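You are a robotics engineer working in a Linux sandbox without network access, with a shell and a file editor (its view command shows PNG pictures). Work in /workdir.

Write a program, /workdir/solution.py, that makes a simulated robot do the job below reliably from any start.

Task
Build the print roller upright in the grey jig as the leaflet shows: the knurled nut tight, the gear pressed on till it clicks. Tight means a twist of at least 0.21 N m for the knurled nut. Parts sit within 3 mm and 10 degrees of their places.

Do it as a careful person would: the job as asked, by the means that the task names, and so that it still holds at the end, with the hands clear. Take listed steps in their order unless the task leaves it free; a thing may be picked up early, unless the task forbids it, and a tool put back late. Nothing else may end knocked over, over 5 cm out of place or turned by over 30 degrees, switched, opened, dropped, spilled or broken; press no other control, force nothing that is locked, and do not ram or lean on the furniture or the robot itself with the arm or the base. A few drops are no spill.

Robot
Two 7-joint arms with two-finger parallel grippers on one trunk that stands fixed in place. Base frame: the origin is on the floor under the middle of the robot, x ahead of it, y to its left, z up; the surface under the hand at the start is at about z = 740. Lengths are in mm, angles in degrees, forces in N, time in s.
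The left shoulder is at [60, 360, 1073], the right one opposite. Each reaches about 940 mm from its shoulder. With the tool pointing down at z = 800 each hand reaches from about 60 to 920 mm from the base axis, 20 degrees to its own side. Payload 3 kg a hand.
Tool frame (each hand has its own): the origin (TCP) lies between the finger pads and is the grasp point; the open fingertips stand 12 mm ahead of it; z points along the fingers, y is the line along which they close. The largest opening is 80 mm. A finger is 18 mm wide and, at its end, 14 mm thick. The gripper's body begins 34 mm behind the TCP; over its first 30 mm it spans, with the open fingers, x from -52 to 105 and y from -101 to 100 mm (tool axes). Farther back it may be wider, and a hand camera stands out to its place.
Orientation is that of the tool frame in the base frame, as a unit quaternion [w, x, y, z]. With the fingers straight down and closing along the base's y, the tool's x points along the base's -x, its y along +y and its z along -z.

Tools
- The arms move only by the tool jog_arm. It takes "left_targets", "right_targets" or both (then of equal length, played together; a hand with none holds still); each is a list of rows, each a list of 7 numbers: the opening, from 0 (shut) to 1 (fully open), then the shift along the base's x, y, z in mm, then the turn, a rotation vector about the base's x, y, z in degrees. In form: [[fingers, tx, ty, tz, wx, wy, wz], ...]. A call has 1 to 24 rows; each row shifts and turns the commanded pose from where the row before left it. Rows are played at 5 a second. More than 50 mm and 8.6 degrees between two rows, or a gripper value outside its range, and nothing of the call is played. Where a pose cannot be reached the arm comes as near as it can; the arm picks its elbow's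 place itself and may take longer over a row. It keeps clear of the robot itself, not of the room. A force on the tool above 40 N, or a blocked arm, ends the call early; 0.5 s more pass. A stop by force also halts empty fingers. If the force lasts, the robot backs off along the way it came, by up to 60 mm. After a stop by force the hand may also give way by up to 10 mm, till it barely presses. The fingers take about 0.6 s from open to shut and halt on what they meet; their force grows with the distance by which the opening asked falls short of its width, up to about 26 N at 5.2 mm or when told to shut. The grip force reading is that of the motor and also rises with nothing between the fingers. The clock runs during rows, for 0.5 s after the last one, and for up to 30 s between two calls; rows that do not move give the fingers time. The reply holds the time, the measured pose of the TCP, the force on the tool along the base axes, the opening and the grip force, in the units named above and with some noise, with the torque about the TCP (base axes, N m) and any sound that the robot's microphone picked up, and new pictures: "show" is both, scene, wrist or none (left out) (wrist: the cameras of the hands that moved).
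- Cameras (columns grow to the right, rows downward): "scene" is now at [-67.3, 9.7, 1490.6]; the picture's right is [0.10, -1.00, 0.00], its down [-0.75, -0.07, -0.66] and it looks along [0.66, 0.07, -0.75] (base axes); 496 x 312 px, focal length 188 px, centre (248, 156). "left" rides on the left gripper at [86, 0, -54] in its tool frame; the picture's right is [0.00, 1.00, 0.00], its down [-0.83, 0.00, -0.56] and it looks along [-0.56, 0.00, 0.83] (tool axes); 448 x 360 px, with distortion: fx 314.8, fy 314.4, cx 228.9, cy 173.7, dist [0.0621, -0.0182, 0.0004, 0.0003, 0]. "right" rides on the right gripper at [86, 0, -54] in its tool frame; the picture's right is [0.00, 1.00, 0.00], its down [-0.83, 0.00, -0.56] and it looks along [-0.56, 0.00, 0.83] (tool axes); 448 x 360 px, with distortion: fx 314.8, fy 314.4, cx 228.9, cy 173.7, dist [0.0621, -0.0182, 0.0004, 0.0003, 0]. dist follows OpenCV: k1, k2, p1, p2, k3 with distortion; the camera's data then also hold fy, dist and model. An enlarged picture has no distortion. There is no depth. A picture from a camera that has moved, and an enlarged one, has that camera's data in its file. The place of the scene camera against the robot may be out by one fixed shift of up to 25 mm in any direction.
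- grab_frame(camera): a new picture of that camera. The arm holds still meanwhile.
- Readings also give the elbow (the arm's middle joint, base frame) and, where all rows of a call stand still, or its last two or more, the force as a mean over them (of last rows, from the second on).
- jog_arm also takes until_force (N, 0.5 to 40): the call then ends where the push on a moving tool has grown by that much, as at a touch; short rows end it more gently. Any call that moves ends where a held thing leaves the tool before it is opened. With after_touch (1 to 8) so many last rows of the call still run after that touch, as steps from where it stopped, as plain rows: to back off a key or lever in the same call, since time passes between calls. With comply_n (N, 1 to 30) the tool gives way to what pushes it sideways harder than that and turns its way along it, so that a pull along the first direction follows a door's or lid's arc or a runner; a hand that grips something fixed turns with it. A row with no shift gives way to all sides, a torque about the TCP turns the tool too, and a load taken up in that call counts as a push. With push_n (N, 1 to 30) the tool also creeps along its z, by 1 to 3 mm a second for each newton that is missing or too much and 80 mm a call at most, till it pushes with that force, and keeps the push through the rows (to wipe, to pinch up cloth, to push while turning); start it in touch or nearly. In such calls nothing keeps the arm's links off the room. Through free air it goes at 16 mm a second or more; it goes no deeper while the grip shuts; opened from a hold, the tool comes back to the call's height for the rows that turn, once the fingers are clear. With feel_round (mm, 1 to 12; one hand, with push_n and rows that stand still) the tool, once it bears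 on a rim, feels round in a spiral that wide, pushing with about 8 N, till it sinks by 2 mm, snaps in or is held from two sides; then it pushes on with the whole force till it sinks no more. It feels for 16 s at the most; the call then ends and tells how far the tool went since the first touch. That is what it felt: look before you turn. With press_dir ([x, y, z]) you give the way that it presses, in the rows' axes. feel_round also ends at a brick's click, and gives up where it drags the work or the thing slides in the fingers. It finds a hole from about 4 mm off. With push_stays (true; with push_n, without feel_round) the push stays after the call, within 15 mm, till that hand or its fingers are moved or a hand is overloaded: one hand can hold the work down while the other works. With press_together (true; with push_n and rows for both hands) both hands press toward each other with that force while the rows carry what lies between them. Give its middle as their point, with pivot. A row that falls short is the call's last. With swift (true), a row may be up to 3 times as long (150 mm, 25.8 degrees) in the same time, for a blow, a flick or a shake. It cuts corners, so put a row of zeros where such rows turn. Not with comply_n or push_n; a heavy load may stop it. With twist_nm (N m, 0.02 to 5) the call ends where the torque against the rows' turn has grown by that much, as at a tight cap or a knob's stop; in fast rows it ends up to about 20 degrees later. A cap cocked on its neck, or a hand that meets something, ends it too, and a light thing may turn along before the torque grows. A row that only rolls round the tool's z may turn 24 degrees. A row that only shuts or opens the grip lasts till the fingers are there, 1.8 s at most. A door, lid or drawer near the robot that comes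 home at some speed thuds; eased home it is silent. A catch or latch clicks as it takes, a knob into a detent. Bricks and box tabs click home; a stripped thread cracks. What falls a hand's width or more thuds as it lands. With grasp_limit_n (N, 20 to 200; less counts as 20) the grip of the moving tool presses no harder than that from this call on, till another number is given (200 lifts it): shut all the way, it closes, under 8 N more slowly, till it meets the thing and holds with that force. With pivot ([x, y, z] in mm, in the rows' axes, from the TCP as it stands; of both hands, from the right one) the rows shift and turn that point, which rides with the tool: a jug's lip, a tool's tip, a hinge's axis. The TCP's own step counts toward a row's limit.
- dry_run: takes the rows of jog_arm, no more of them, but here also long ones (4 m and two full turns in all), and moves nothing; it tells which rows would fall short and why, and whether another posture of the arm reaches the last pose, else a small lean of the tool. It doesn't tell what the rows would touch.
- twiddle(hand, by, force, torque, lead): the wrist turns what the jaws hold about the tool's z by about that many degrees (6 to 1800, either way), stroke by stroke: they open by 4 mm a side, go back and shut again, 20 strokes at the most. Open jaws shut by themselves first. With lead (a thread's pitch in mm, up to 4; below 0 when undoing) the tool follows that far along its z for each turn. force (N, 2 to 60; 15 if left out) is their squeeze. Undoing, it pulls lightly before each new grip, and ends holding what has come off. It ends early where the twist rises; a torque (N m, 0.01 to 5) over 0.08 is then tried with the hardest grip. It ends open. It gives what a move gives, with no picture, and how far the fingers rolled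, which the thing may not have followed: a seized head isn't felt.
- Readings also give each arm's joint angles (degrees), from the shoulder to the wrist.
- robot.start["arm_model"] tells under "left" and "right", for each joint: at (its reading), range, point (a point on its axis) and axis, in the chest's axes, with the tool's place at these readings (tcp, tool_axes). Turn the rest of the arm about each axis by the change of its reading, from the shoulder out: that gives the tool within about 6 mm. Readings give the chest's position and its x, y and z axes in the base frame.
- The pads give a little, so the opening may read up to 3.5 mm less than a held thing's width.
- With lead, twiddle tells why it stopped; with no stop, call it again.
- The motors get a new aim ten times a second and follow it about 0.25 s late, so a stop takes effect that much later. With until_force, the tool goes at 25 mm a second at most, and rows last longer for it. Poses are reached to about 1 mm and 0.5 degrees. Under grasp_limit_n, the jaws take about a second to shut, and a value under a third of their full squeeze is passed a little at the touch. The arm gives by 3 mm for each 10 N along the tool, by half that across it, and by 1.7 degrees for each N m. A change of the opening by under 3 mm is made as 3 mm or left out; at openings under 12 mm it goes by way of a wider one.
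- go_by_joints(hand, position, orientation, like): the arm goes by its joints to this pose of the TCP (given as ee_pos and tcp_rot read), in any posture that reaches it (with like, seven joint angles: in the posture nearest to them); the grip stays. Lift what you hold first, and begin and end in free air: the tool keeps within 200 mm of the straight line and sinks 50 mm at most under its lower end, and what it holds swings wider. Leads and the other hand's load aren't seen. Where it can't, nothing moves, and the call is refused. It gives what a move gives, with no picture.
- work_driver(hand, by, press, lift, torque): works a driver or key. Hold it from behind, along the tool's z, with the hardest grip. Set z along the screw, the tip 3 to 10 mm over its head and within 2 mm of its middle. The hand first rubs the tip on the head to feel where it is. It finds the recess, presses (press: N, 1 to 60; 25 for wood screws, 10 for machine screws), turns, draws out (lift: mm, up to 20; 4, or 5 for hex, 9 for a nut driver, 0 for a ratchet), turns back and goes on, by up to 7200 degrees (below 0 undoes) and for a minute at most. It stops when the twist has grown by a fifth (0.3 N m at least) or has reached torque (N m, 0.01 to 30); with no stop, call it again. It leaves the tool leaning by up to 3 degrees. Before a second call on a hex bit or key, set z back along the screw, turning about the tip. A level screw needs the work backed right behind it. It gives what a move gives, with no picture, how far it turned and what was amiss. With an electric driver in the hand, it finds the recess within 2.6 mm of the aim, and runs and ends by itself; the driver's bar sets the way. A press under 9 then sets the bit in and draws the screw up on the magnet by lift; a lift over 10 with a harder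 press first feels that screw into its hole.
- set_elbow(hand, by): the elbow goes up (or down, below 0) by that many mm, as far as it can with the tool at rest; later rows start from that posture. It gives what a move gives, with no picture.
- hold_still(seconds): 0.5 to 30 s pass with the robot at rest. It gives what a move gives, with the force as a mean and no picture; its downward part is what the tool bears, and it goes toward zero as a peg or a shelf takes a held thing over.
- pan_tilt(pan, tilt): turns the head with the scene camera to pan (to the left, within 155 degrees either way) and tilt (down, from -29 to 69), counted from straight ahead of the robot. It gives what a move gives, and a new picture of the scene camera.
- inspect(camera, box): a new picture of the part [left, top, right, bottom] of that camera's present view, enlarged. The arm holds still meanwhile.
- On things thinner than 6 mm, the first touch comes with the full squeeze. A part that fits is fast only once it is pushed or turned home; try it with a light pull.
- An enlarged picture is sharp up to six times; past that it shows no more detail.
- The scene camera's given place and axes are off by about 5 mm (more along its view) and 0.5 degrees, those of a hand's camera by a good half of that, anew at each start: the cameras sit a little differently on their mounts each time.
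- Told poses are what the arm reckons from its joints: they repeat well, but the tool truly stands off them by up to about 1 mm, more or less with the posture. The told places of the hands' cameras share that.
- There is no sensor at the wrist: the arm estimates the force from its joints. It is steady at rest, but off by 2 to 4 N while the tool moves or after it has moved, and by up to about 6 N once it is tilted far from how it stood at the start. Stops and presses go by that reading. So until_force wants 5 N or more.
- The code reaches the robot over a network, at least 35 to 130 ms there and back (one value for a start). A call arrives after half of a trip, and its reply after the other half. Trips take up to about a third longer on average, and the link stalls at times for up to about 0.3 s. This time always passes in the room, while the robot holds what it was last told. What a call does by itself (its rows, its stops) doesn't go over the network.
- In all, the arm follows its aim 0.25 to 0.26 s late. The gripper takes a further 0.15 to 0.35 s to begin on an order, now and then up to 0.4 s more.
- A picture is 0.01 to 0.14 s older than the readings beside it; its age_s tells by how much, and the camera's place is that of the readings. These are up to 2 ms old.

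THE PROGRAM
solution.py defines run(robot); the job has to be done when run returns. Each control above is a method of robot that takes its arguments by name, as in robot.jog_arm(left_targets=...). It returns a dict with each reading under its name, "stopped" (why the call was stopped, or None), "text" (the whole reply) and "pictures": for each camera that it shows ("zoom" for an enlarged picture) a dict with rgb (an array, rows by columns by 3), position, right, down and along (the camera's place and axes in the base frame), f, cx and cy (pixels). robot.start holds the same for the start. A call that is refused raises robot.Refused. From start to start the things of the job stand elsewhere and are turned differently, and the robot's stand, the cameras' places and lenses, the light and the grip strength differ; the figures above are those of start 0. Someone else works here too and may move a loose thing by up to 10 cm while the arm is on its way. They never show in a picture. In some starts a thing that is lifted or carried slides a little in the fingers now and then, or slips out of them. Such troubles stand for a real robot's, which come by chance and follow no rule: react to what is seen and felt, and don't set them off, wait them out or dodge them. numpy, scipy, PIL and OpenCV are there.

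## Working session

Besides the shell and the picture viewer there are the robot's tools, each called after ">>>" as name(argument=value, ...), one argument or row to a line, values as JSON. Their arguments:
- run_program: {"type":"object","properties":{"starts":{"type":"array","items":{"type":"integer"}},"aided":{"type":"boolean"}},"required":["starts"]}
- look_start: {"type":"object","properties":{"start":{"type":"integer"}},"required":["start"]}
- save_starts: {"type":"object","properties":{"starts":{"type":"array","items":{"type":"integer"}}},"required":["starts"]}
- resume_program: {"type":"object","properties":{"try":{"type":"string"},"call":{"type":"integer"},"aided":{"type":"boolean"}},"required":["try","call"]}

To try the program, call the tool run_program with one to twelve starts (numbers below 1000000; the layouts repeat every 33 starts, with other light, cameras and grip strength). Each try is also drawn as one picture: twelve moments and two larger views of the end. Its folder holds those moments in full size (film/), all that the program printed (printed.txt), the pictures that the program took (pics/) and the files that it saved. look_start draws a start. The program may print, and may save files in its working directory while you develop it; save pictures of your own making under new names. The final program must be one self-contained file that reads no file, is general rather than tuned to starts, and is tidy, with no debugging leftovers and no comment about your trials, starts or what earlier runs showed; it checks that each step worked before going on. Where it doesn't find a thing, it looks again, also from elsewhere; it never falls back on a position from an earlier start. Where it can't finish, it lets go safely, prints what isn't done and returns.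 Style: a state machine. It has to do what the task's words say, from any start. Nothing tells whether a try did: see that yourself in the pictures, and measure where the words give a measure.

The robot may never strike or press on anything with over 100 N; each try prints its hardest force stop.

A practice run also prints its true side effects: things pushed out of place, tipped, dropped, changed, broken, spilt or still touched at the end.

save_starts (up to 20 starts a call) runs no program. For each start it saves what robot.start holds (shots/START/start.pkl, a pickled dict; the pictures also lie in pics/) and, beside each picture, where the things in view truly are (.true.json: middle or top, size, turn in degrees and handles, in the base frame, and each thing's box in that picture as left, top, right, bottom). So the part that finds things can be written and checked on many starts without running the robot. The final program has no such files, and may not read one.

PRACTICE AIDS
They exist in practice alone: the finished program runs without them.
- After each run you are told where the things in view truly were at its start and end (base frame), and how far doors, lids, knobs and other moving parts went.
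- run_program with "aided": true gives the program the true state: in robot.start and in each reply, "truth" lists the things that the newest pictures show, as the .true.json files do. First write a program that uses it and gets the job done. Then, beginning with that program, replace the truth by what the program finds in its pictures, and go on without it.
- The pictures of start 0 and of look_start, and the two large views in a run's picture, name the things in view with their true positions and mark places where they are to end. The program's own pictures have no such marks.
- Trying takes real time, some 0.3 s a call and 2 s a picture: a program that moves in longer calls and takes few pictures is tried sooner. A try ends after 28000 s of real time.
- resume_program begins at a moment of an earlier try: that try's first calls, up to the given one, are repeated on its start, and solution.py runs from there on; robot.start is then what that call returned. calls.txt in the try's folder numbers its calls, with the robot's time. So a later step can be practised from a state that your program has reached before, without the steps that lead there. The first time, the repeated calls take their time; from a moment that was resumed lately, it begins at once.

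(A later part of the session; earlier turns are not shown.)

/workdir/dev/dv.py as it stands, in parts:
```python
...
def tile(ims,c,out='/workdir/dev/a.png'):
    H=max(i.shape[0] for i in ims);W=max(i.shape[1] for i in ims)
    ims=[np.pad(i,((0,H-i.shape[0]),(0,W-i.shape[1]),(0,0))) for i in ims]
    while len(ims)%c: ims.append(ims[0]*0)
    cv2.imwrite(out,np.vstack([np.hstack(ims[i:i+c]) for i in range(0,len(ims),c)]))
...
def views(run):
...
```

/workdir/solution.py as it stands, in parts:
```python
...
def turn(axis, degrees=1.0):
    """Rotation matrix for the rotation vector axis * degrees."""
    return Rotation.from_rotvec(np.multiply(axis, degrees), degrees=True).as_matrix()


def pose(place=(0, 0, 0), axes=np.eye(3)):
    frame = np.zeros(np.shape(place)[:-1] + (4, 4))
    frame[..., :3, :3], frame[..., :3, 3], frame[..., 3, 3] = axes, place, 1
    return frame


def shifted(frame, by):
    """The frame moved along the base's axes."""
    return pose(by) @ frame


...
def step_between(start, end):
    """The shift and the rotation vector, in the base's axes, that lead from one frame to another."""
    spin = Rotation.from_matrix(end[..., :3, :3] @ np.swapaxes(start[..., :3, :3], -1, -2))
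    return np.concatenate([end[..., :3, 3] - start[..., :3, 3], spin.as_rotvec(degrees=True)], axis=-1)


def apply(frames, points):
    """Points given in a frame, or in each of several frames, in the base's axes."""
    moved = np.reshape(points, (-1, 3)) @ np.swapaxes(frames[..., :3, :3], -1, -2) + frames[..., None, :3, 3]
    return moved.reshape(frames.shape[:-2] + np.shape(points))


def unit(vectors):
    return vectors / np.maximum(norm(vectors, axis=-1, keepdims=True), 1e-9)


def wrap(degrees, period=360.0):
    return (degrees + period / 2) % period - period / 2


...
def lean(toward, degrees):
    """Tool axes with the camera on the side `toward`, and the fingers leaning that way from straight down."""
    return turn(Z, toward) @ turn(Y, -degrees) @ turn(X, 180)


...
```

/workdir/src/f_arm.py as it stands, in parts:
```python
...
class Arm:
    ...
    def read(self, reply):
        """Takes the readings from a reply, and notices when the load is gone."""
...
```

```bash
cd /workdir; sed -n 8,56p runs/047_start39/log.txt | cut -c1-280; ls runs/047_start39; sed -n 55,85p runs/047_start39/calls.txt | cut -c1-200
```

```text
22 37s survey [713.1 184.4 770. ] az0.1 up[ 0.   0.  57.3] [755.1 378.4 740. ] az-1.8 up[ 0.   0.  57.3] [('bea', [328, -26]), ('bea', [390, 175]), ('blu', [417, 58]), ('whi', [663, 36]), ('knu', [746, 6]), ('red', [941, 303]), ('blu', [824, 106]), ('whi', [832, 185]), ('spi', [7
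23 62s     travel left 2 [712.7 183.6 879.8] [ 23  45   0  79 -37  76 -49] [0 0 0 0 0 0 0] 0.1
26 64s     travel left 2 [714.5 184.5 799.8] [ 23  54   0  77 -38  71 -46] [0 0 1 0 0 0 0] 0.1
29 67s socket [714.9 184.8 770. ] az-0.1 up[ 0.   0.  57.3] 0.99 [ 83.9  -1.6 -55.2]
29 67s choose 0 read_print ('blue ring', 'left', 'set aside', -6.3, '[824.7 106.7 756.4] az0.0 up[ 14.8  -0.  -55.3]') 12 6.8
30 76s     travel left 2 [786.3 251.3 950.9] [  2  37   5  83  10  55 -74] [-1  0  1  0  0  0  0] 0.1
32 77s    fallen read_print blue ring 0.96 flat 0 [826.6 109.1 750.4] az-41.6 up[-0.4 -0.7 57.3] fern 0.67 0.38 true [825.0, 109.0, 750.0] yaw -42.0 tilt 0
32 77s choose 0 approach ('blue ring', 'left', 'set aside', -6.3, '[824.7 106.7 756.4] az0.0 up[ 14.8  -0.  -55.3]') 12 7.0
33 88s     travel left 2 [824.3 106.8 826.8] [  17   58    1   68   -9   39 -154] [0 0 0 0 0 0 0] 0.1
37 93s   approach pick 0.96 [824.9 108.7 750. ] az-42.4 up[ 0.   0.  57.3] true [825.0, 109.0, 750.0] yaw -42.0 tilt 0
38 96s     feel 0.7 [824.9 108.4 757.1]
39 98s     grip 51.3 [-2.1 -0.2  6.6]
41 102s     travel left 2 [600.7 -79.1 827.7] [  36   40    3  100  -24   29 -120] [-1  0  1  0 -1  0  0] 0.1
42 107s     feel 1.5 [598.3 -79.6 757.5]
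45 112s choose 0 approach ('white spacer', 'left', 'set aside', -6.3, '[833.2 187.2 756.4] az0.0 up[ 14.8  -0.  -55.3]') 12 8.8
46 123s     travel left 2 [833.  187.3 826.1] [  12   55    0   74   -6   36 -162] [0 0 0 0 0 0 0] 0.1
50 128s   approach pick 0.92 [833.5 187.3 744.5] az0.0 up[ 0.   0.  57.3] true [834.0, 188.0, 744.0] yaw -11.0 tilt 0
51 131s     feel 0.8 [833.7 187.3 755.6]
52 133s     grip 34.5 [-3.   0.1 10.6]
54 138s     travel left 2 [474.5 270.2 826.6] [ 12  10   0 149 -37  24 -57] [0 0 0 0 0 0 0] 0.1
55 143s     feel 1.0 [475.  270.5 757.4]
58 148s choose 0 read_print ('red ring', 'left', 'slide', -15.9, '[910.5 333.  776.5] az40.0 up[ 24.   30.5 -42.2]') 12 10.5
59 162s     travel left 2 [919.4 291.1 950.1] [   9   58   -3   53  -20   45 -130] [-1  0  2  0 -2  0  1] 0.1
61 163s    fallen read_print red ring 0.92 flat 0.92 [943.1 304.8 751.3] az-20.8 up[ 1.1  1.4 57.3] fern 0.01 0.12 true [943.0, 306.0, 750.0] yaw -21.0 tilt 0
62 167s     travel left 2 [812.  378.1 950.1] [ -2  38   0  84   8  48 -37] [0 0 0 0 0 0 0] 0.1
64 168s    fallen read_print red ring 0.94 flat 0.92 [943.7 306.3 750.3] az-20.9 up[ 0.5 -0.3 57.3] fern 0.68 0.46 true [943.0, 306.0, 750.0] yaw -21.0 tilt 0
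64 168s choose 0 approach ('red ring', 'left', 'slide', -15.9, '[910.5 333.  776.5] az40.0 up[ 24.   30.5 -42.2]') 12 10.6
65 182s     travel left 2 [910.4 332.9 846.7] [   9   68   -4   51  -46   46 -100] [0 0 0 0 0 0 0] 0.1
69 186s   approach slide 1.0 [943.  305.5 750. ] az-21.1 up[ 0.   0.  57.3] true [943.0, 306.0, 750.0] yaw -21.0 tilt 0
71 195s     jog_arm {'until_force': 6} {'stopped': 'stopped in row 17 (left hand): touch'} [913.2, 333.6, 775.8] [0.3, -0.8, -0.3] [0.26, 0.06, -0.16]
72 196s     jog_arm {'until_force': 6} {'stopped': 'stopped in row 5 (left hand): touch'} [912.3, 334.3, 775.8] [0.7, -0.5, -0.5] [0.22, -0.07, -0.06]
72 196s     feel 6.4 [912.3 334.3 775.8]
78 207s choose 0 approach ('red ring', 'left', 'set aside', -6.3, '[846.4 279.6 756.4] az0.0 up[ 14.8  -0.  -55.3]') 12 3.5
79 213s     travel left 2 [846.3 279.4 826.2] [   5   54    0   75   -3   35 -171] [0 0 0 0 1 0 0] 0.1
81 215s    fallen measure_again red ring 0.15 flat 0.12 [837.9 272.9 762.5] az-44.1 up[-28.3  -3.4  49.7] true [839.0, 231.0, 806.0] yaw 27.0 tilt 28
81 215s !! approach the red ring isn't where it was
83 218s choose 0 seek ('red ring', 'left', 'set aside', -6.3, '[846.4 279.6 756.4] az0.0 up[ 14.8  -0.  -55.3]') 11 0.0
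84 220s     travel left 2 [ 806.3  279.7 1070.3] [   3   22    2  100  -11   23 -164] [-1  0  1  0 -1  0  1] 0.1
87 223s     travel left 2 [ 800.3  299.3 1069.9] [   1   21    3  102  -10   22 -167] [-2  0  2  0 -2  0  1] 0.1
90 227s     travel left 2 [ 591.7  292.3 1069.4] [  9  -8   3 134 -43  42 -92] [ 4  0 -4  0  0  0  0] 0.1
93 232s     travel left 2 [ 800.4   -0.2 1069.7] [  25   37    3   73  -27   40 -136] [-1  0  1  0 -1  0  0] 0.1
96 236s     travel left 2 [ 580.6   -0.4 1070.4] [  21    5   16  120  -41   32 -112] [0 0 0 0 0 0 0] 0.1
99 240s     travel left 2 [ 400.1  281.  1070.3] [ 13 -27  14 146 -25  76 -55] [0 0 0 0 0 0 0] 0.1
102 244s     travel left 2 [ 399.3  -39.8 1069.5] [ 35  14  23  99 -22  97 -26] [0 0 0 0 0 0 0] 0.1
105 249s     go_by_joints {'hand': 'left'} {'heard': 'thud'} [818.4, 250.8, 1070.3] [-1.0, -1.7, -1.8] [0.25, -0.05, -0.17]
105 249s     travel left 2 [ 818.4  250.8 1070.3] [   9   31    4   81  -38   54 -102] [-1  0  1  0  0  0  0] 0.1
107 251s choose 0 read_print ('red ring', 'left', 'set aside', -6.3, '[830.  150.3 756.4] az0.0 up[ 14.8  -0.  -55.3]') 12 6.2
108 259s     travel left 2 [830.1 299.5 949.6] [ -1  49   5  61   8  68 -90] [0 0 0 0 0 0 0] 0.1
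110 261s    fallen read_print red ring 0.93 flat 0.12 [830.9 152.1 750.3] az-0.5 up[-0.2 -0.6 57.3] fern 0.71 0.42 true [830.0, 152.0, 750.0] yaw 0.0 tilt 0
calls.txt
film
film.png
log.txt
pics
printed.txt
solution.py
views.pkl
55 142.9 s jog_arm
56 144.6 s jog_arm
57 146.0 s jog_arm
58 147.8 s jog_arm
59 161.9 s go_by_joints
60 163.1 s hold_still
61 163.2 s inspect
62 166.8 s go_by_joints
63 168.1 s hold_still
64 168.1 s inspect
65 181.7 s go_by_joints
66 182.9 s hold_still
67 183.0 s grab_frame
68 185.6 s jog_arm
69 186.5 s jog_arm
70 190.7 s jog_arm
71 194.6 s jog_arm
72 196.1 s jog_arm
73 199.3 s jog_arm
74 202.3 s jog_arm
75 203.8 s jog_arm
76 205.3 s jog_arm
77 206.6 s hold_still
78 206.7 s grab_frame
79 213.4 s go_by_joints
80 214.7 s hold_still
81 214.8 s grab_frame
82 216.6 s jog_arm
83 218.0 s jog_arm
84 220.0 s go_by_joints
85 221.2 s hold_still
```

```bash
cd /workdir; grep -n "" runs/047_start60/log.txt | awk -F'[: ]' '$2>=190 && $2<=230' | cut -c1-280
```

```text
102:192 407s     travel left 3 [714.5 182.6 966.7] [ 23  39   1  78 -36  83 -53] [0 0 0 0 0 0 0] 0.1
103:194 408s   load True 0.9 [-6.5  0.  10.5] [714.5 184.5 954.7] az89.7 up[-0.8 -0.  57.3] true [715.0, 184.0, 955.0] yaw -32.0 tilt 0
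104:197 416s     feel 1.1 [716.  182.9 850.8]
105:200 421s     travel left 2 [714.2 165.1 965.1] [ 25  41   1  75 -36  85 -53] [0 0 0 0 0 0 0] 0.1
106:202 422s   inspect 6 [715.2 185.  837.2] az89.6 up[ 0.   0.  57.3] 1.0
107:202 422s choose 6 approach ('red ring', 'left', 'mount', -3.0, '[597.2 -77.5 757. ] az-90.0 up[ -0.  -36.8 -43.9]') 6 0.9
108:203 427s     travel left 2 [598.  -77.4 827.3] [ 22  40  15 103  60  26  69] [-1  0  1  0 -1  0  1] 0.1
109:205 429s    fallen measure_again red ring 0.18 flat 0.21 [587.5 -84.3 751.8] az-16.0 up[ 3.5 -2.  57.2] true [572.0, -130.0, 750.0] yaw 0.0 tilt 0
110:205 429s !! approach the red ring isn't where it was
111:207 432s choose 6 read_print ('red ring', 'left', 'mount', -1.5, '[ 569.5 -130.8  757. ] az-0.5 up[ 36.8  -0.3 -43.9]') 6 0.8
112:208 435s     travel left 2 [ 510.4 -192.   950.4] [51 35 -1 84  0 59 95] [0 0 0 0 0 0 0] 0.1
113:210 437s    fallen read_print red ring 0.91 flat 0.21 [ 569.7 -131.8  750.9] az-0.8 up[ 0.5  1.9 57.3] fern 0.64 0.46 true [572.0, -130.0, 750.0] yaw 0.0 tilt 0
114:210 437s choose 6 approach ('red ring', 'left', 'mount', -1.5, '[ 569.5 -130.8  757. ] az-0.5 up[ 36.8  -0.3 -43.9]') 6 0.9
115:211 443s     travel left 2 [ 570.  -130.6  827.1] [ 42  41   3 100 -77  29 -68] [0 0 0 0 0 0 0] 0.2
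116:215 449s   approach pick 0.82 [ 571.7 -130.8  750. ] az-0.4 up[ 0.   0.  57.3] true [572.0, -130.0, 750.0] yaw 0.0 tilt 0
117:216 452s     feel 1.6 [ 569.9 -130.4  755.4]
118:217 454s     grip 50.8 [-1.9 -0.1  5.4]
119:220 459s     travel left 3 [715.4 183.2 965.4] [ 23  39   1  78 -37  83 -53] [0 0 0 0 0 0 0] 0.1
120:222 460s   load True 0.93 [-1.9 -0.1  5.2] [715.3 185.2 960.1] az89.6 up[ 0.   0.6 57.3] true [716.0, 185.0, 960.0] yaw 0.0 tilt 0
121:225 468s     feel 1.3 [715.  182.6 857.4]
122:228 473s     travel left 2 [714.7 165.4 964.7] [ 25  41   1  75 -36  85 -53] [0 0 0 0 0 0 0] 0.1
123:230 474s   inspect 7 [715.6 185.2 852.6] az89.6 up[ 0.   0.  57.3] 1.0
124:230 474s choose 7 approach ('white spacer', 'left', 'set aside', -6.1, '[659.6 260.3 755.5] az80.0 up[  0.   -0.  -57.3]') 5 0.6
```

```bash
cd /workdir; grep -n -B8 -A12 "don't get down" runs/047_start60/log.txt | cut -c1-280; grep -n "red ring" runs/047_start60/log.txt | cut -c1-220 | head -30
```

```text
12:30 72s choose 0 read_print ('red ring', 'left', 'set aside', -6.3, '[838.5  90.8 756.4] az0.0 up[ 14.8  -0.  -55.3]') 12 4.2
14:33 80s    fallen read_print red ring 0.96 flat 0 [837.5  93.5 750.4] az0.3 up[-0.5 -0.7 57.3] fern 0.72 0.46 true [838.0, 92.0, 750.0] yaw 0.0 tilt 0
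15:33 80s choose 0 approach ('red ring', 'left', 'set aside', -6.3, '[838.5  90.8 756.4] az0.0 up[ 14.8  -0.  -55.3]') 12 4.1
52:100 228s choose 2 read_print ('red ring', 'left', 'mount', -1.5, '[596.2 -79.9 757. ] az0.4 up[ 36.8   0.2 -43.9]') 10 1.7
54:103 233s    fallen read_print red ring 0.96 flat 0.84 [596.9 -76.1 750.5] az0.6 up[-0.3 -1.  57.3] fern 0.71 0.46 true [598.0, -79.0, 750.0] yaw 0.0 tilt 0
55:103 233s choose 2 approach ('red ring', 'left', 'mount', -1.5, '[596.2 -79.9 757. ] az0.4 up[ 36.8   0.2 -43.9]') 10 1.6
61:112 252s choose 2 read_print ('red ring', 'left', 'mount', -1.5, '[316.4 403.5 757. ] az-177.6 up[-36.8  -1.5 -43.9]') 10 1.6
63:116 260s    fallen read_print red ring 0.96 flat 0.88 [316.8 402.1 750.4] az-1.0 up[-0.9 -0.2 57.3] fern 0.70 0.48 true [316.0, 403.0, 750.0] yaw -1.0 tilt 0
64:116 260s choose 2 approach ('red ring', 'left', 'mount', -1.5, '[316.4 403.5 757. ] az-177.6 up[-36.8  -1.5 -43.9]') 10 1.7
107:202 422s choose 6 approach ('red ring', 'left', 'mount', -3.0, '[597.2 -77.5 757. ] az-90.0 up[ -0.  -36.8 -43.9]') 6 0.9
109:205 429s    fallen measure_again red ring 0.18 flat 0.21 [587.5 -84.3 751.8] az-16.0 up[ 3.5 -2.  57.2] true [572.0, -130.0, 750.0] yaw 0.0 tilt 0
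110:205 429s !! approach the red ring isn't where it was
111:207 432s choose 6 read_print ('red ring', 'left', 'mount', -1.5, '[ 569.5 -130.8  757. ] az-0.5 up[ 36.8  -0.3 -43.9]') 6 0.8
113:210 437s    fallen read_print red ring 0.91 flat 0.21 [ 569.7 -131.8  750.9] az-0.8 up[ 0.5  1.9 57.3] fern 0.64 0.46 true [572.0, -130.0, 750.0] yaw 0.0 tilt 0
114:210 437s choose 6 approach ('red ring', 'left', 'mount', -1.5, '[ 569.5 -130.8  757. ] az-0.5 up[ 36.8  -0.3 -43.9]') 6 0.9
```

```bash
cd /workdir; cat > dev/t1.py <<'E'
exec(open('/workdir/dev/dv.py').read())
V=views('047_start39')
ims=[]
for v in V:
    if 66<=v.n<=90:
        im=cv2.resize(v.pic['rgb'][:,:,::-1],(448,360)); cv2.putText(im,str(v.n),(5,20),0,.7,(0,255,0),2); ims.append(im)
tile(ims[:4],2)
E
python dev/t1.py
```

```text
(no output)
```

View /workdir/dev/a.png

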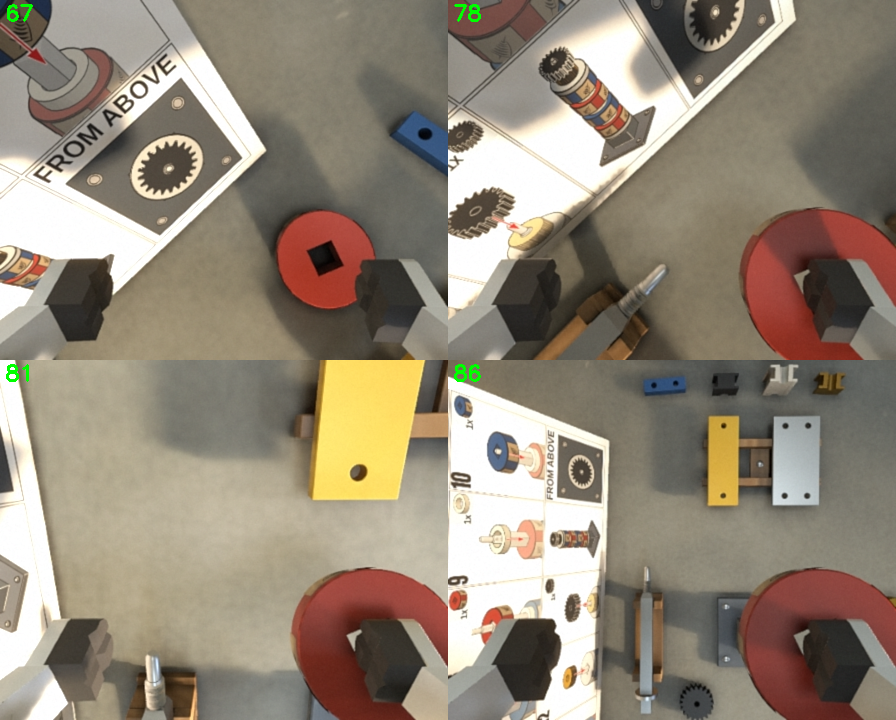

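```bash
cd /workdir; sed -n 55,62p runs/047_start60/log.txt | cut -c1-280; cat runs/047_start60/printed.txt | head; for d in $(grep -l "approach slide" runs/0[34]*/log.txt); do echo $d; grep -A4 "approach slide" $d | cut -c1-200; done
```

```text
103 233s choose 2 approach ('red ring', 'left', 'mount', -1.5, '[596.2 -79.9 757. ] az0.4 up[ 36.8   0.2 -43.9]') 10 1.6
104 239s     travel left 2 [596.4 -80.  827.5] [ 38  39   1 103 -81  25 -66] [0 0 0 0 0 0 0] 0.1
108 244s   approach pick 0.88 [597.2 -79.5 750. ] az-0.0 up[ 0.   0.  57.3] true [598.0, -79.0, 750.0] yaw 0.0 tilt 0
109 247s     jog_arm {'until_force': 8} {'stopped': 'stopped in row 11 (left hand): touch'} [595.3, -79.8, 774.4] [-1.1, 1.7, 0.6] [0.18, -0.08, -0.01]
110 248s     jog_arm {'until_force': 8} {'stopped': 'stopped in row 3 (left hand): touch'} [595.0, -80.0, 774.1] [-1.3, 1.5, 1.5] [0.15, 0.07, -0.15]
110 248s     feel 17.1 [595.  -80.  774.1]
112 252s choose 2 read_print ('red ring', 'left', 'mount', -1.5, '[316.4 403.5 757. ] az-177.6 up[-36.8  -1.5 -43.9]') 10 1.6
114 259s     travel left 3 [459.5 441.1 950.3] [  -6   -7   -5  144    0   54 -176] [0 0 0 0 0 0 0] 0.6
pick: the fingers don't get down beside the red ring
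approach: the red ring isn't where it was
The print roller is built.
runs/036_start19/log.txt
49 133s   approach slide 1.0 [940.1 371.1 749. ] az0.0 up[ 0.   0.  57.3] true [940.0, 371.0, 744.0] yaw -34.0 tilt 0
50 137s     jog_arm {'until_force': 6} {'stopped': 'stopped in row 15 (left hand): touch'} [932.8, 328.5, 759.2] [0.1, -1.3, 2.7] [0.24, -0.02, -0.08]
50 137s     feel 5.4 [932.8 328.5 759.2]
56 147s choose 0 approach ('white spacer', 'left', 'set aside', -6.8, '[917.  276.8 756.3] az0.0 up[ 26.9  -0.  -50.6]') 12 7.1
57 156s     travel left 2 [916.5 276.5 826.4] [   4   67    1   57   -7   27 -169] [ 0  0  0  0 -1  0  0] 0.1
runs/036_start26/log.txt
50 123s   approach slide 1.0 [934.2 276.5 749. ] az0.0 up[ 0.   0.  57.3] true [935.0, 276.0, 744.0] yaw -5.0 tilt 0
51 127s     jog_arm {'until_force': 6} {'left hand out of reach, approached as far as the arm can': 'row 14 (row 14: the arm is stretched; short by 5.0 mm and 0.0 degrees)'} [936.9, 257.3, 761.5] [1.7
51 127s     feel 8.0 [936.9 257.3 761.5]
56 134s choose 0 approach ('white spacer', 'left', 'set aside', -8.0, '[908.  250.  756.3] az20.0 up[ 25.3   9.2 -50.6]') 12 6.8
57 143s     travel left 2 [908.2 249.9 826.1] [  11   67   -4   55  -17   33 -136] [ 0  0  1  0 -1  0  0] 0.1
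runs/037_start0/log.txt
50 126s   approach slide 1.0 [871.  250.4 749. ] az0.0 up[ 0.   0.  57.3] true [871.0, 250.0, 744.0] yaw -33.0 tilt 0
51 130s     jog_arm {'until_force': 6} {'stopped': 'stopped in row 15 (left hand): touch'} [847.8, 276.7, 763.7] [-2.5, 2.1, 0.3] [-0.15, -0.08, -0.12]
52 131s     jog_arm {'until_force': 6} {'stopped': 'stopped in row 2 (left hand): touch'} [847.8, 276.9, 763.2] [-2.8, 1.8, -0.5] [-0.02, -0.28, -0.05]
52 131s     feel 5.0 [847.8 276.9 763.2]
57 138s choose 0 approach ('spindle', 'left', 'mount', -19.9, '[763.6 268.8 770.9] az0.1 up[ -0.   17.2 -54.6]') 12 5.8
runs/037_start6/log.txt
65 181s   approach slide 0.97 [943.3 303.5 760. ] az-21.0 up[ 0.   0.  57.3] true [943.0, 306.0, 750.0] yaw -21.0 tilt 0
66 185s     jog_arm {'until_force': 6} {'stopped': 'stopped in row 15 (left hand): touch'} [921.7, 331.2, 776.4] [1.3, 0.0, 0.6] [-0.02, 0.29, -0.04]
67 187s     jog_arm {'until_force': 6} {'stopped': 'stopped in row 3 (left hand): touch'} [922.4, 331.2, 776.3] [0.9, -0.7, 0.0] [0.09, 0.12, -0.04]
67 187s     feel 7.7 [922.4 331.2 776.3]
72 196s choose 0 approach ('spindle', 'left', 'mount', -9.0, '[714.5 319.2 771. ] az-0.2 up[  0.   12.4 -55.9]') 12 4.1
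runs/045_start49/log.txt
436 883s   approach slide 0.97 [797.3 159.  750. ] az18.9 up[  0.   -0.  -57.3] true [797.0, 158.0, 750.0] yaw 19.0 tilt 180
437 886s     jog_arm {'until_force': 6} {'stopped': 'stopped in row 12 (left hand): touch'} [826.3, 124.7, 772.0] [-0.8, 1.6, 0.1] [0.12, -0.18, -0.05]
438 887s     jog_arm {'until_force': 6} {'stopped': 'stopped in row 3 (left hand): touch'} [826.6, 125.2, 771.9] [-0.6, 1.0, -0.9] [0.06, -0.15, -0.1]
438 887s     feel 20.9 [826.6 125.2 771.9]
440 890s choose 6 approach ('red ring', 'left', 'slide', -16.7, '[826.1 125.1 758. ] az40.0 up[ 25.8  21.6 -46.4]') 6 4.5
runs/047_start39/log.txt
69 186s   approach slide 1.0 [943.  305.5 750. ] az-21.1 up[ 0.   0.  57.3] true [943.0, 306.0, 750.0] yaw -21.0 tilt 0
71 195s     jog_arm {'until_force': 6} {'stopped': 'stopped in row 17 (left hand): touch'} [913.2, 333.6, 775.8] [0.3, -0.8, -0.3] [0.26, 0.06, -0.16]
72 196s     jog_arm {'until_force': 6} {'stopped': 'stopped in row 5 (left hand): touch'} [912.3, 334.3, 775.8] [0.7, -0.5, -0.5] [0.22, -0.07, -0.06]
72 196s     feel 6.4 [912.3 334.3 775.8]
78 207s choose 0 approach ('red ring', 'left', 'set aside', -6.3, '[846.4 279.6 756.4] az0.0 up[ 14.8  -0.  -55.3]') 12 3.5
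```

```bash
cd /workdir; cp solution.py dev/solution_047.py; cat src/*.py > solution.py; cat >> solution.py <<'E'

def run(robot):
    np.set_printoptions(precision=1, suppress=True)
    robot.start.setdefault("arm_model", None)
    def tool(r):
        w,*xyz=r["left_tcp_rot"]; return pose(r["left_ee_pos"], Rotation.from_quat([*xyz,w]).as_matrix())
    r=robot.start; op=r["left_width"]/80; print(r["left_width"], r["left_ee_pos"])
    op=round(r["left_width"]/5)*5/80
    def glide(r,goal,n,**k):
        st=step_between(tool(r),goal)/n
        r=robot.jog_arm(left_targets=[[op,*st]]*n,**k); print('  ',r["stopped"],r["left_ee_pos"],r["left_contact_force"],r.get("heard")); return r
    def truth():
        t=robot.grab_frame(camera="left")["truth"]
        t=[(x["centre"],x["yaw"],x["tilt"]) for x in t if x["name"].startswith("red print")]; print(t); return t
    truth()
    T0=tool(r)
    r=glide(r,shifted(T0,10*Z),4); truth()
    r=glide(r,shifted(T0,1*Z),6); truth()
    tip=apply(T0,np.array([9,op*40+7,12.]))
    print('tip',tip)
    axis=unit(T0[:3,1]*[1,1,0])
    goal=shifted(pose(axes=turn(axis,-12))@shifted(T0,-tip),tip+2*Z)
    print(T0[:3,2],goal[:3,2])
    r=glide(r,goal,8,until_force=10); truth()
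    r=glide(r,shifted(goal,10*Z),4); truth()
E
```

```text
(no output)
```

>>> resume_program(
  try="047_start39",
  call=73,
  aided=true,
)

```text
start 39: the program ran to its end; ended at 206 s after 9 calls; force stops 0; side effects: pr red1 is still touched; picture: runs/048_start39/film.png
truly, at the start (base frame, mm): square spindle middle [713.0, 320.0, 769.0], turned 0.0 degrees; bearer disc middle [326.0, -29.0, 744.0], turned 166.0 degrees; red print ring middle [519.0, 116.0, 750.0], turned 150.0 degrees; white spacer middle [478.0, 409.0, 744.0], turned 60.0 degrees; blue print ring middle [418.0, 57.0, 750.0], turned -48.0 degrees; white spacer middle [666.0, 36.0, 744.0], turned 1.0 degrees; red print ring middle [943.0, 306.0, 750.0], turned -111.0 degrees; white spacer middle [834.0, 188.0, 744.0], turned -11.0 degrees; blue print ring middle [825.0, 109.0, 750.0], turned 138.0 degrees; bearer disc middle [389.0, 173.0, 744.0], turned -85.0 degrees; knurled nut middle [748.0, 6.0, 746.0], turned 12.0 degrees; black drive gear middle [625.0, 257.0, 745.0], turned 108.0 degrees; leaflet middle [759.0, 475.0, 873.0], turned -2.0 degrees
truly, at the end (base frame, mm): square spindle middle [713.0, 320.0, 769.0], turned 0.0 degrees; bearer disc middle [326.0, -29.0, 744.0], turned 166.0 degrees; red print ring middle [519.0, 116.0, 750.0], turned 150.0 degrees; white spacer middle [478.0, 409.0, 744.0], turned 60.0 degrees; blue print ring middle [418.0, 57.0, 750.0], turned -48.0 degrees; white spacer middle [666.0, 36.0, 744.0], turned 1.0 degrees; red print ring middle [891.0, 289.0, 764.0], turned -111.0 degrees; white spacer middle [475.0, 270.0, 744.0], turned 65.0 degrees; blue print ring middle [599.0, -79.0, 750.0], turned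 143.0 degrees; bearer disc middle [389.0, 173.0, 744.0], turned -85.0 degrees; knurled nut middle [748.0, 6.0, 746.0], turned 12.0 degrees; black drive gear middle [625.0, 257.0, 745.0], turned 108.0 degrees; yellow delivery plate middle [937.0, 225.0, 758.0], turned 0.0 degrees; leaflet middle [759.0, 475.0, 873.0], turned -2.0 degrees; feed table middle [937.0, 133.0, 757.0], turned 0.0 degrees; tall white bearing middle [1037.0, 156.0, 759.0], turned -1.0 degrees
75.1 [860.8, 320.4, 776.1]
[([519.0, 116.0, 750.0], 150.0, 0), ([893.0, 292.0, 750.0], -111.0, 0)]
   None [861.1, 321.1, 785.5] [-0.2, -1.1, -2.3] None
[([519.0, 116.0, 750.0], 150.0, 0), ([894.0, 292.0, 759.0], -111.0, 0)]
   None [860.7, 321.0, 776.7] [-0.7, -0.9, -2.3] None
[([519.0, 116.0, 750.0], 150.0, 0), ([893.0, 292.0, 750.0], -111.0, 0)]
tip [902.4 300.  768.5]
[ 0.4  0.5 -0.7] [ 0.3  0.4 -0.9]
   None [861.7, 321.2, 781.3] [-0.3, -1.3, -1.7] None
[([519.0, 116.0, 750.0], 150.0, 0), ([891.0, 289.0, 755.0], -111.0, 11)]
   None [862.3, 321.6, 790.2] [0.6, -0.9, -1.9] None
[([519.0, 116.0, 750.0], 150.0, 0), ([891.0, 289.0, 764.0], -111.0, 12)]
```

```bash
cd /workdir; cat > dev/x_exp.py <<'E'

def run(robot):
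    np.set_printoptions(precision=1, suppress=True)
    def tool(r):
        w,*xyz=r["left_tcp_rot"]; return pose(r["left_ee_pos"], Rotation.from_quat([*xyz,w]).as_matrix())
    r=robot.start
    op=round(r["left_width"]/5)*5/80
    def glide(r,goal,n,**k):
        st=step_between(tool(r),goal)/n
        r=robot.jog_arm(left_targets=[[op,*st]]*n,**k); print('  ',(r["stopped"] or '')[:20],r["left_ee_pos"],r["left_contact_force"],r.get("heard")); return r
    def truth():
        t=robot.grab_frame(camera="left")["truth"]
        t=[(x["centre"],x["yaw"],x["tilt"]) for x in t if x["name"].startswith("red print") and x["centre"][0]>700]; print(t); return t
    T0=tool(r)
    tip=apply(T0,np.array([-9,op*40+7,12.]))
    print('tip',tip)
    axis=unit(T0[:3,1]*[1,1,0])
    for ang in (-8,-14,-20):
        goal=shifted(pose(axes=turn(axis,ang))@shifted(T0,-tip),tip+.5*Z)
        r=glide(r,goal,8,until_force=12); truth()
        r=glide(r,shifted(tool(r),10*Z),4)
        if truth()[0][0][2]<752: print('free at',ang); break
        r=glide(r,shifted(T0,10*Z),6)
        r=glide(r,shifted(T0,1*Z),6)
E
cat src/*.py dev/x_exp.py > solution.py
```

```text
(no output)
```

>>> resume_program(
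  try="047_start39",
  call=73,
  aided=true,
)

```text
start 39: the program ran to its end; ended at 210 s after 10 calls; force stops 0; side effects: none; picture: runs/049_start39/film.png
truly, at the start (base frame, mm): square spindle middle [713.0, 320.0, 769.0], turned 0.0 degrees; bearer disc middle [326.0, -29.0, 744.0], turned 166.0 degrees; red print ring middle [519.0, 116.0, 750.0], turned 150.0 degrees; white spacer middle [478.0, 409.0, 744.0], turned 60.0 degrees; blue print ring middle [418.0, 57.0, 750.0], turned -48.0 degrees; white spacer middle [666.0, 36.0, 744.0], turned 1.0 degrees; red print ring middle [943.0, 306.0, 750.0], turned -111.0 degrees; white spacer middle [834.0, 188.0, 744.0], turned -11.0 degrees; blue print ring middle [825.0, 109.0, 750.0], turned 138.0 degrees; bearer disc middle [389.0, 173.0, 744.0], turned -85.0 degrees; knurled nut middle [748.0, 6.0, 746.0], turned 12.0 degrees; black drive gear middle [625.0, 257.0, 745.0], turned 108.0 degrees; leaflet middle [759.0, 475.0, 873.0], turned -2.0 degrees
truly, at the end (base frame, mm): square spindle middle [713.0, 320.0, 769.0], turned 0.0 degrees; bearer disc middle [326.0, -29.0, 744.0], turned 166.0 degrees; red print ring middle [519.0, 116.0, 750.0], turned 150.0 degrees; white spacer middle [478.0, 409.0, 744.0], turned 60.0 degrees; blue print ring middle [418.0, 57.0, 750.0], turned -48.0 degrees; white spacer middle [666.0, 36.0, 744.0], turned 1.0 degrees; red print ring middle [894.0, 293.0, 750.0], turned -110.0 degrees; white spacer middle [475.0, 270.0, 744.0], turned 65.0 degrees; blue print ring middle [599.0, -79.0, 750.0], turned 143.0 degrees; bearer disc middle [389.0, 173.0, 744.0], turned -85.0 degrees; knurled nut middle [748.0, 6.0, 746.0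], turned 12.0 degrees; black drive gear middle [625.0, 257.0, 745.0], turned 108.0 degrees; yellow delivery plate middle [937.0, 225.0, 758.0], turned 0.0 degrees; leaflet middle [759.0, 475.0, 873.0], turned -2.0 degrees; black pressure block middle [1037.0, 222.0, 750.0], turned 1.0 degrees; feed table middle [937.0, 133.0, 757.0], turned 0.0 degrees
tip [892.2 291.5 756.4]
    [861.9, 323.1, 777.0] [0.0, -2.0, 1.2] None
[([893.0, 293.0, 750.0], -109.0, 0)]
    [862.4, 323.0, 786.2] [0.2, -1.9, -2.0] None
[([894.0, 292.0, 759.0], -109.0, 0)]
    [860.5, 320.7, 786.1] [-0.1, -1.4, -1.4] None
    [861.0, 320.0, 778.6] [0.2, -1.1, 1.5] None
    [864.6, 323.4, 778.1] [-2.6, -3.2, 4.4] None
[([895.0, 292.0, 750.0], -110.0, 0)]
    [863.6, 323.9, 784.7] [0.1, -1.5, -2.0] None
[([894.0, 293.0, 750.0], -110.0, 0)]
free at -14
```

```bash
cd /workdir; cat > dev/x_exp.py <<'E'

def run(robot):
    np.set_printoptions(precision=1, suppress=True)
    def tool(r):
        w,*xyz=r["left_tcp_rot"]; return pose(r["left_ee_pos"], Rotation.from_quat([*xyz,w]).as_matrix())
    S=[robot.start]
    op=75/80
    def glide(goal,n,**k):
        st=step_between(tool(S[0]),goal)/n
        S[0]=robot.jog_arm(left_targets=[[op,*st]]*n,**k); return (S[0]["stopped"] or '')[:20]
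    def truth():
        t=robot.grab_frame(camera="left")["truth"]
        return [x for x in t if x["name"].startswith("red print") and x["centre"][0]>700][0]
    def peel(ang,dz=0):
        T0=tool(S[0]); tip=apply(T0,np.array([-9,op*40+7,12.])); axis=unit(T0[:3,1]*[1,1,0])
        return glide(shifted(pose(axes=turn(axis,ang))@shifted(T0,-tip),tip+dz*Z),8,until_force=15)
    print(peel(-16)); glide(shifted(tool(S[0]),12*Z),3); t=truth(); print(t['centre'])
    home=np.array([893,270,750.])
    for toward,slant,roll,depth in [(40,42,8,1.5),(40,42,8,2.5),(30,36,0,1.5),(30,36,0,2.5),(20,30,8,2),(10,36,0,2),(0,30,0,2),(40,36,0,9),(20,36,8,9),(0,42,0,9)]:
        c=np.array(t['centre'],float); c[2]=750
        T=pose(c+Z*(10-depth),lean(toward,slant)@turn(X,-roll*-1))@pose((9,-(op*40+7),-12))
        glide(shifted(T,15*Z),12)
        s=glide(T,10,until_force=6); T1=tool(S[0])
        pull=unit(home-c+[.01,0,0])*30
        glide(shifted(T1 if depth>5 else T,pull),8); T2=tool(S[0]); f=S[0]['left_contact_force']
        glide(shifted(T2,12*Z),3); t=truth()
        print(toward,slant,roll,depth,'yaw',wrap(t['yaw']-toward,90),s,'err',(T1-T)[:3,3],(T2-T)[2,3].round(1),'pull',pull[:2],'moved',np.array(t['centre'])-c,f)
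        if t['centre'][2]>753:
            glide(T2,6); s=peel(-16); glide(shifted(tool(S[0]),12*Z),3); t=truth(); print('   peeled',s,t['centre'])
            if t['centre'][2]>753: break
E
cat src/*.py dev/x_exp.py > solution.py
```

```text
(no output)
```

>>> resume_program(
  try="047_start39",
  call=73,
  aided=true,
)

```text
start 39: the program ran to its end; ended at 289 s after 53 calls; force stops 0; side effects: none; picture: runs/050_start39/film.png
truly, at the start (base frame, mm): square spindle middle [713.0, 320.0, 769.0], turned 0.0 degrees; bearer disc middle [326.0, -29.0, 744.0], turned 166.0 degrees; red print ring middle [519.0, 116.0, 750.0], turned 150.0 degrees; white spacer middle [478.0, 409.0, 744.0], turned 60.0 degrees; blue print ring middle [418.0, 57.0, 750.0], turned -48.0 degrees; white spacer middle [666.0, 36.0, 744.0], turned 1.0 degrees; red print ring middle [943.0, 306.0, 750.0], turned -111.0 degrees; white spacer middle [834.0, 188.0, 744.0], turned -11.0 degrees; blue print ring middle [825.0, 109.0, 750.0], turned 138.0 degrees; bearer disc middle [389.0, 173.0, 744.0], turned -85.0 degrees; knurled nut middle [748.0, 6.0, 746.0], turned 12.0 degrees; black drive gear middle [625.0, 257.0, 745.0], turned 108.0 degrees; leaflet middle [759.0, 475.0, 873.0], turned -2.0 degrees
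truly, at the end (base frame, mm): square spindle middle [713.0, 320.0, 769.0], turned 0.0 degrees; bearer disc middle [326.0, -29.0, 744.0], turned 166.0 degrees; red print ring middle [519.0, 116.0, 750.0], turned 150.0 degrees; white spacer middle [478.0, 409.0, 744.0], turned 60.0 degrees; blue print ring middle [418.0, 57.0, 750.0], turned -48.0 degrees; white spacer middle [666.0, 36.0, 744.0], turned 1.0 degrees; red print ring middle [898.0, 277.0, 750.0], turned -157.0 degrees; white spacer middle [475.0, 270.0, 744.0], turned 65.0 degrees; blue print ring middle [599.0, -79.0, 750.0], turned 143.0 degrees; bearer disc middle [389.0, 173.0, 744.0], turned -85.0 degrees; knurled nut middle [748.0, 6.0, 746.0], turned 12.0 degrees; black drive gear middle [625.0, 257.0, 745.0], turned 108.0 degrees; yellow delivery plate middle [937.0, 220.0, 758.0], turned 11.0 degrees; feed table middle [937.0, 133.0, 757.0], turned 0.0 degrees; black pressure block middle [1037.0, 222.0, 750.0], turned 1.0 degrees; tall white bearing middle [1037.0, 156.0, 759.0], turned -1.0 degrees

[894.0, 293.0, 750.0]
40 42 8 1.5 yaw 36.0  err [ 0.1 -1.1  0.7] -0.2 pull [ -1.3 -30. ] moved [ -3. -23.   0.] [-2.9, 6.8, 3.7]
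40 42 8 2.5 yaw 0.0  err [ 0.9 -0.2  2.3] -0.4 pull [30.  0.] moved [34.  5.  0.] [0.0, 1.3, 0.3]
30 36 0 1.5 yaw 12.0  err [-0.   0.6 -0.3] 1.1 pull [-29.6  -4.6] moved [-23.   0.   0.] [2.2, -0.8, -0.2]
30 36 0 2.5 yaw 30.0  err [-0.6  0.1  0.6] 0.0 pull [-26.2 -14.6] moved [-25. -13.   0.] [1.1, -0.8, 1.6]
20 30 8 2 yaw 6.0  err [-0.5  0.3  0.5] -0.7 pull [26.8 13.4] moved [29. 14.  0.] [-1.6, -1.7, -1.2]
10 36 0 2 yaw 19.0 stopped in row 9 (le err [-0.5 -0.7  4.9] 1.7 pull [-27.2 -12.6] moved [-5. -1.  0.] [0.4, -1.3, -0.7]
0 30 0 2 yaw 32.0 stopped in row 6 (le err [-0.1 -0.5 11.3] 1.6 pull [-25.4 -15.9] moved [-4. -1.  0.] [1.7, -0.9, 0.7]
40 36 0 9 yaw 1.0 stopped in row 10 (l err [0.6 0.4 5.1] 5.3 pull [-21.2 -21.2] moved [-16. -18.   0.] [1.5, 0.1, -1.4]
20 36 8 9 yaw 3.0 stopped in row 9 (le err [ 0.3 -0.1  6.1] 6.6 pull [19.5 22.8] moved [17. 21.  0.] [0.3, -1.8, -1.3]
0 42 0 9 yaw 23.0 stopped in row 4 (le err [ 0.8 -1.1 13.5] 14.1 pull [-17.4 -24.4] moved [0. 0. 0.] [0.6, -3.1, -1.3]
```

```bash
cd /workdir; cat runs/050_start39/printed.txt
```

```text
[894.0, 293.0, 750.0]
40 42 8 1.5 yaw 36.0  err [ 0.1 -1.1  0.7] -0.2 pull [ -1.3 -30. ] moved [ -3. -23.   0.] [-2.9, 6.8, 3.7]
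40 42 8 2.5 yaw 0.0  err [ 0.9 -0.2  2.3] -0.4 pull [30.  0.] moved [34.  5.  0.] [0.0, 1.3, 0.3]
30 36 0 1.5 yaw 12.0  err [-0.   0.6 -0.3] 1.1 pull [-29.6  -4.6] moved [-23.   0.   0.] [2.2, -0.8, -0.2]
30 36 0 2.5 yaw 30.0  err [-0.6  0.1  0.6] 0.0 pull [-26.2 -14.6] moved [-25. -13.   0.] [1.1, -0.8, 1.6]
20 30 8 2 yaw 6.0  err [-0.5  0.3  0.5] -0.7 pull [26.8 13.4] moved [29. 14.  0.] [-1.6, -1.7, -1.2]
10 36 0 2 yaw 19.0 stopped in row 9 (le err [-0.5 -0.7  4.9] 1.7 pull [-27.2 -12.6] moved [-5. -1.  0.] [0.4, -1.3, -0.7]
0 30 0 2 yaw 32.0 stopped in row 6 (le err [-0.1 -0.5 11.3] 1.6 pull [-25.4 -15.9] moved [-4. -1.  0.] [1.7, -0.9, 0.7]
40 36 0 9 yaw 1.0 stopped in row 10 (l err [0.6 0.4 5.1] 5.3 pull [-21.2 -21.2] moved [-16. -18.   0.] [1.5, 0.1, -1.4]
20 36 8 9 yaw 3.0 stopped in row 9 (le err [ 0.3 -0.1  6.1] 6.6 pull [19.5 22.8] moved [17. 21.  0.] [0.3, -1.8, -1.3]
0 42 0 9 yaw 23.0 stopped in row 4 (le err [ 0.8 -1.1 13.5] 14.1 pull [-17.4 -24.4] moved [0. 0. 0.] [0.6, -3.1, -1.3]
```

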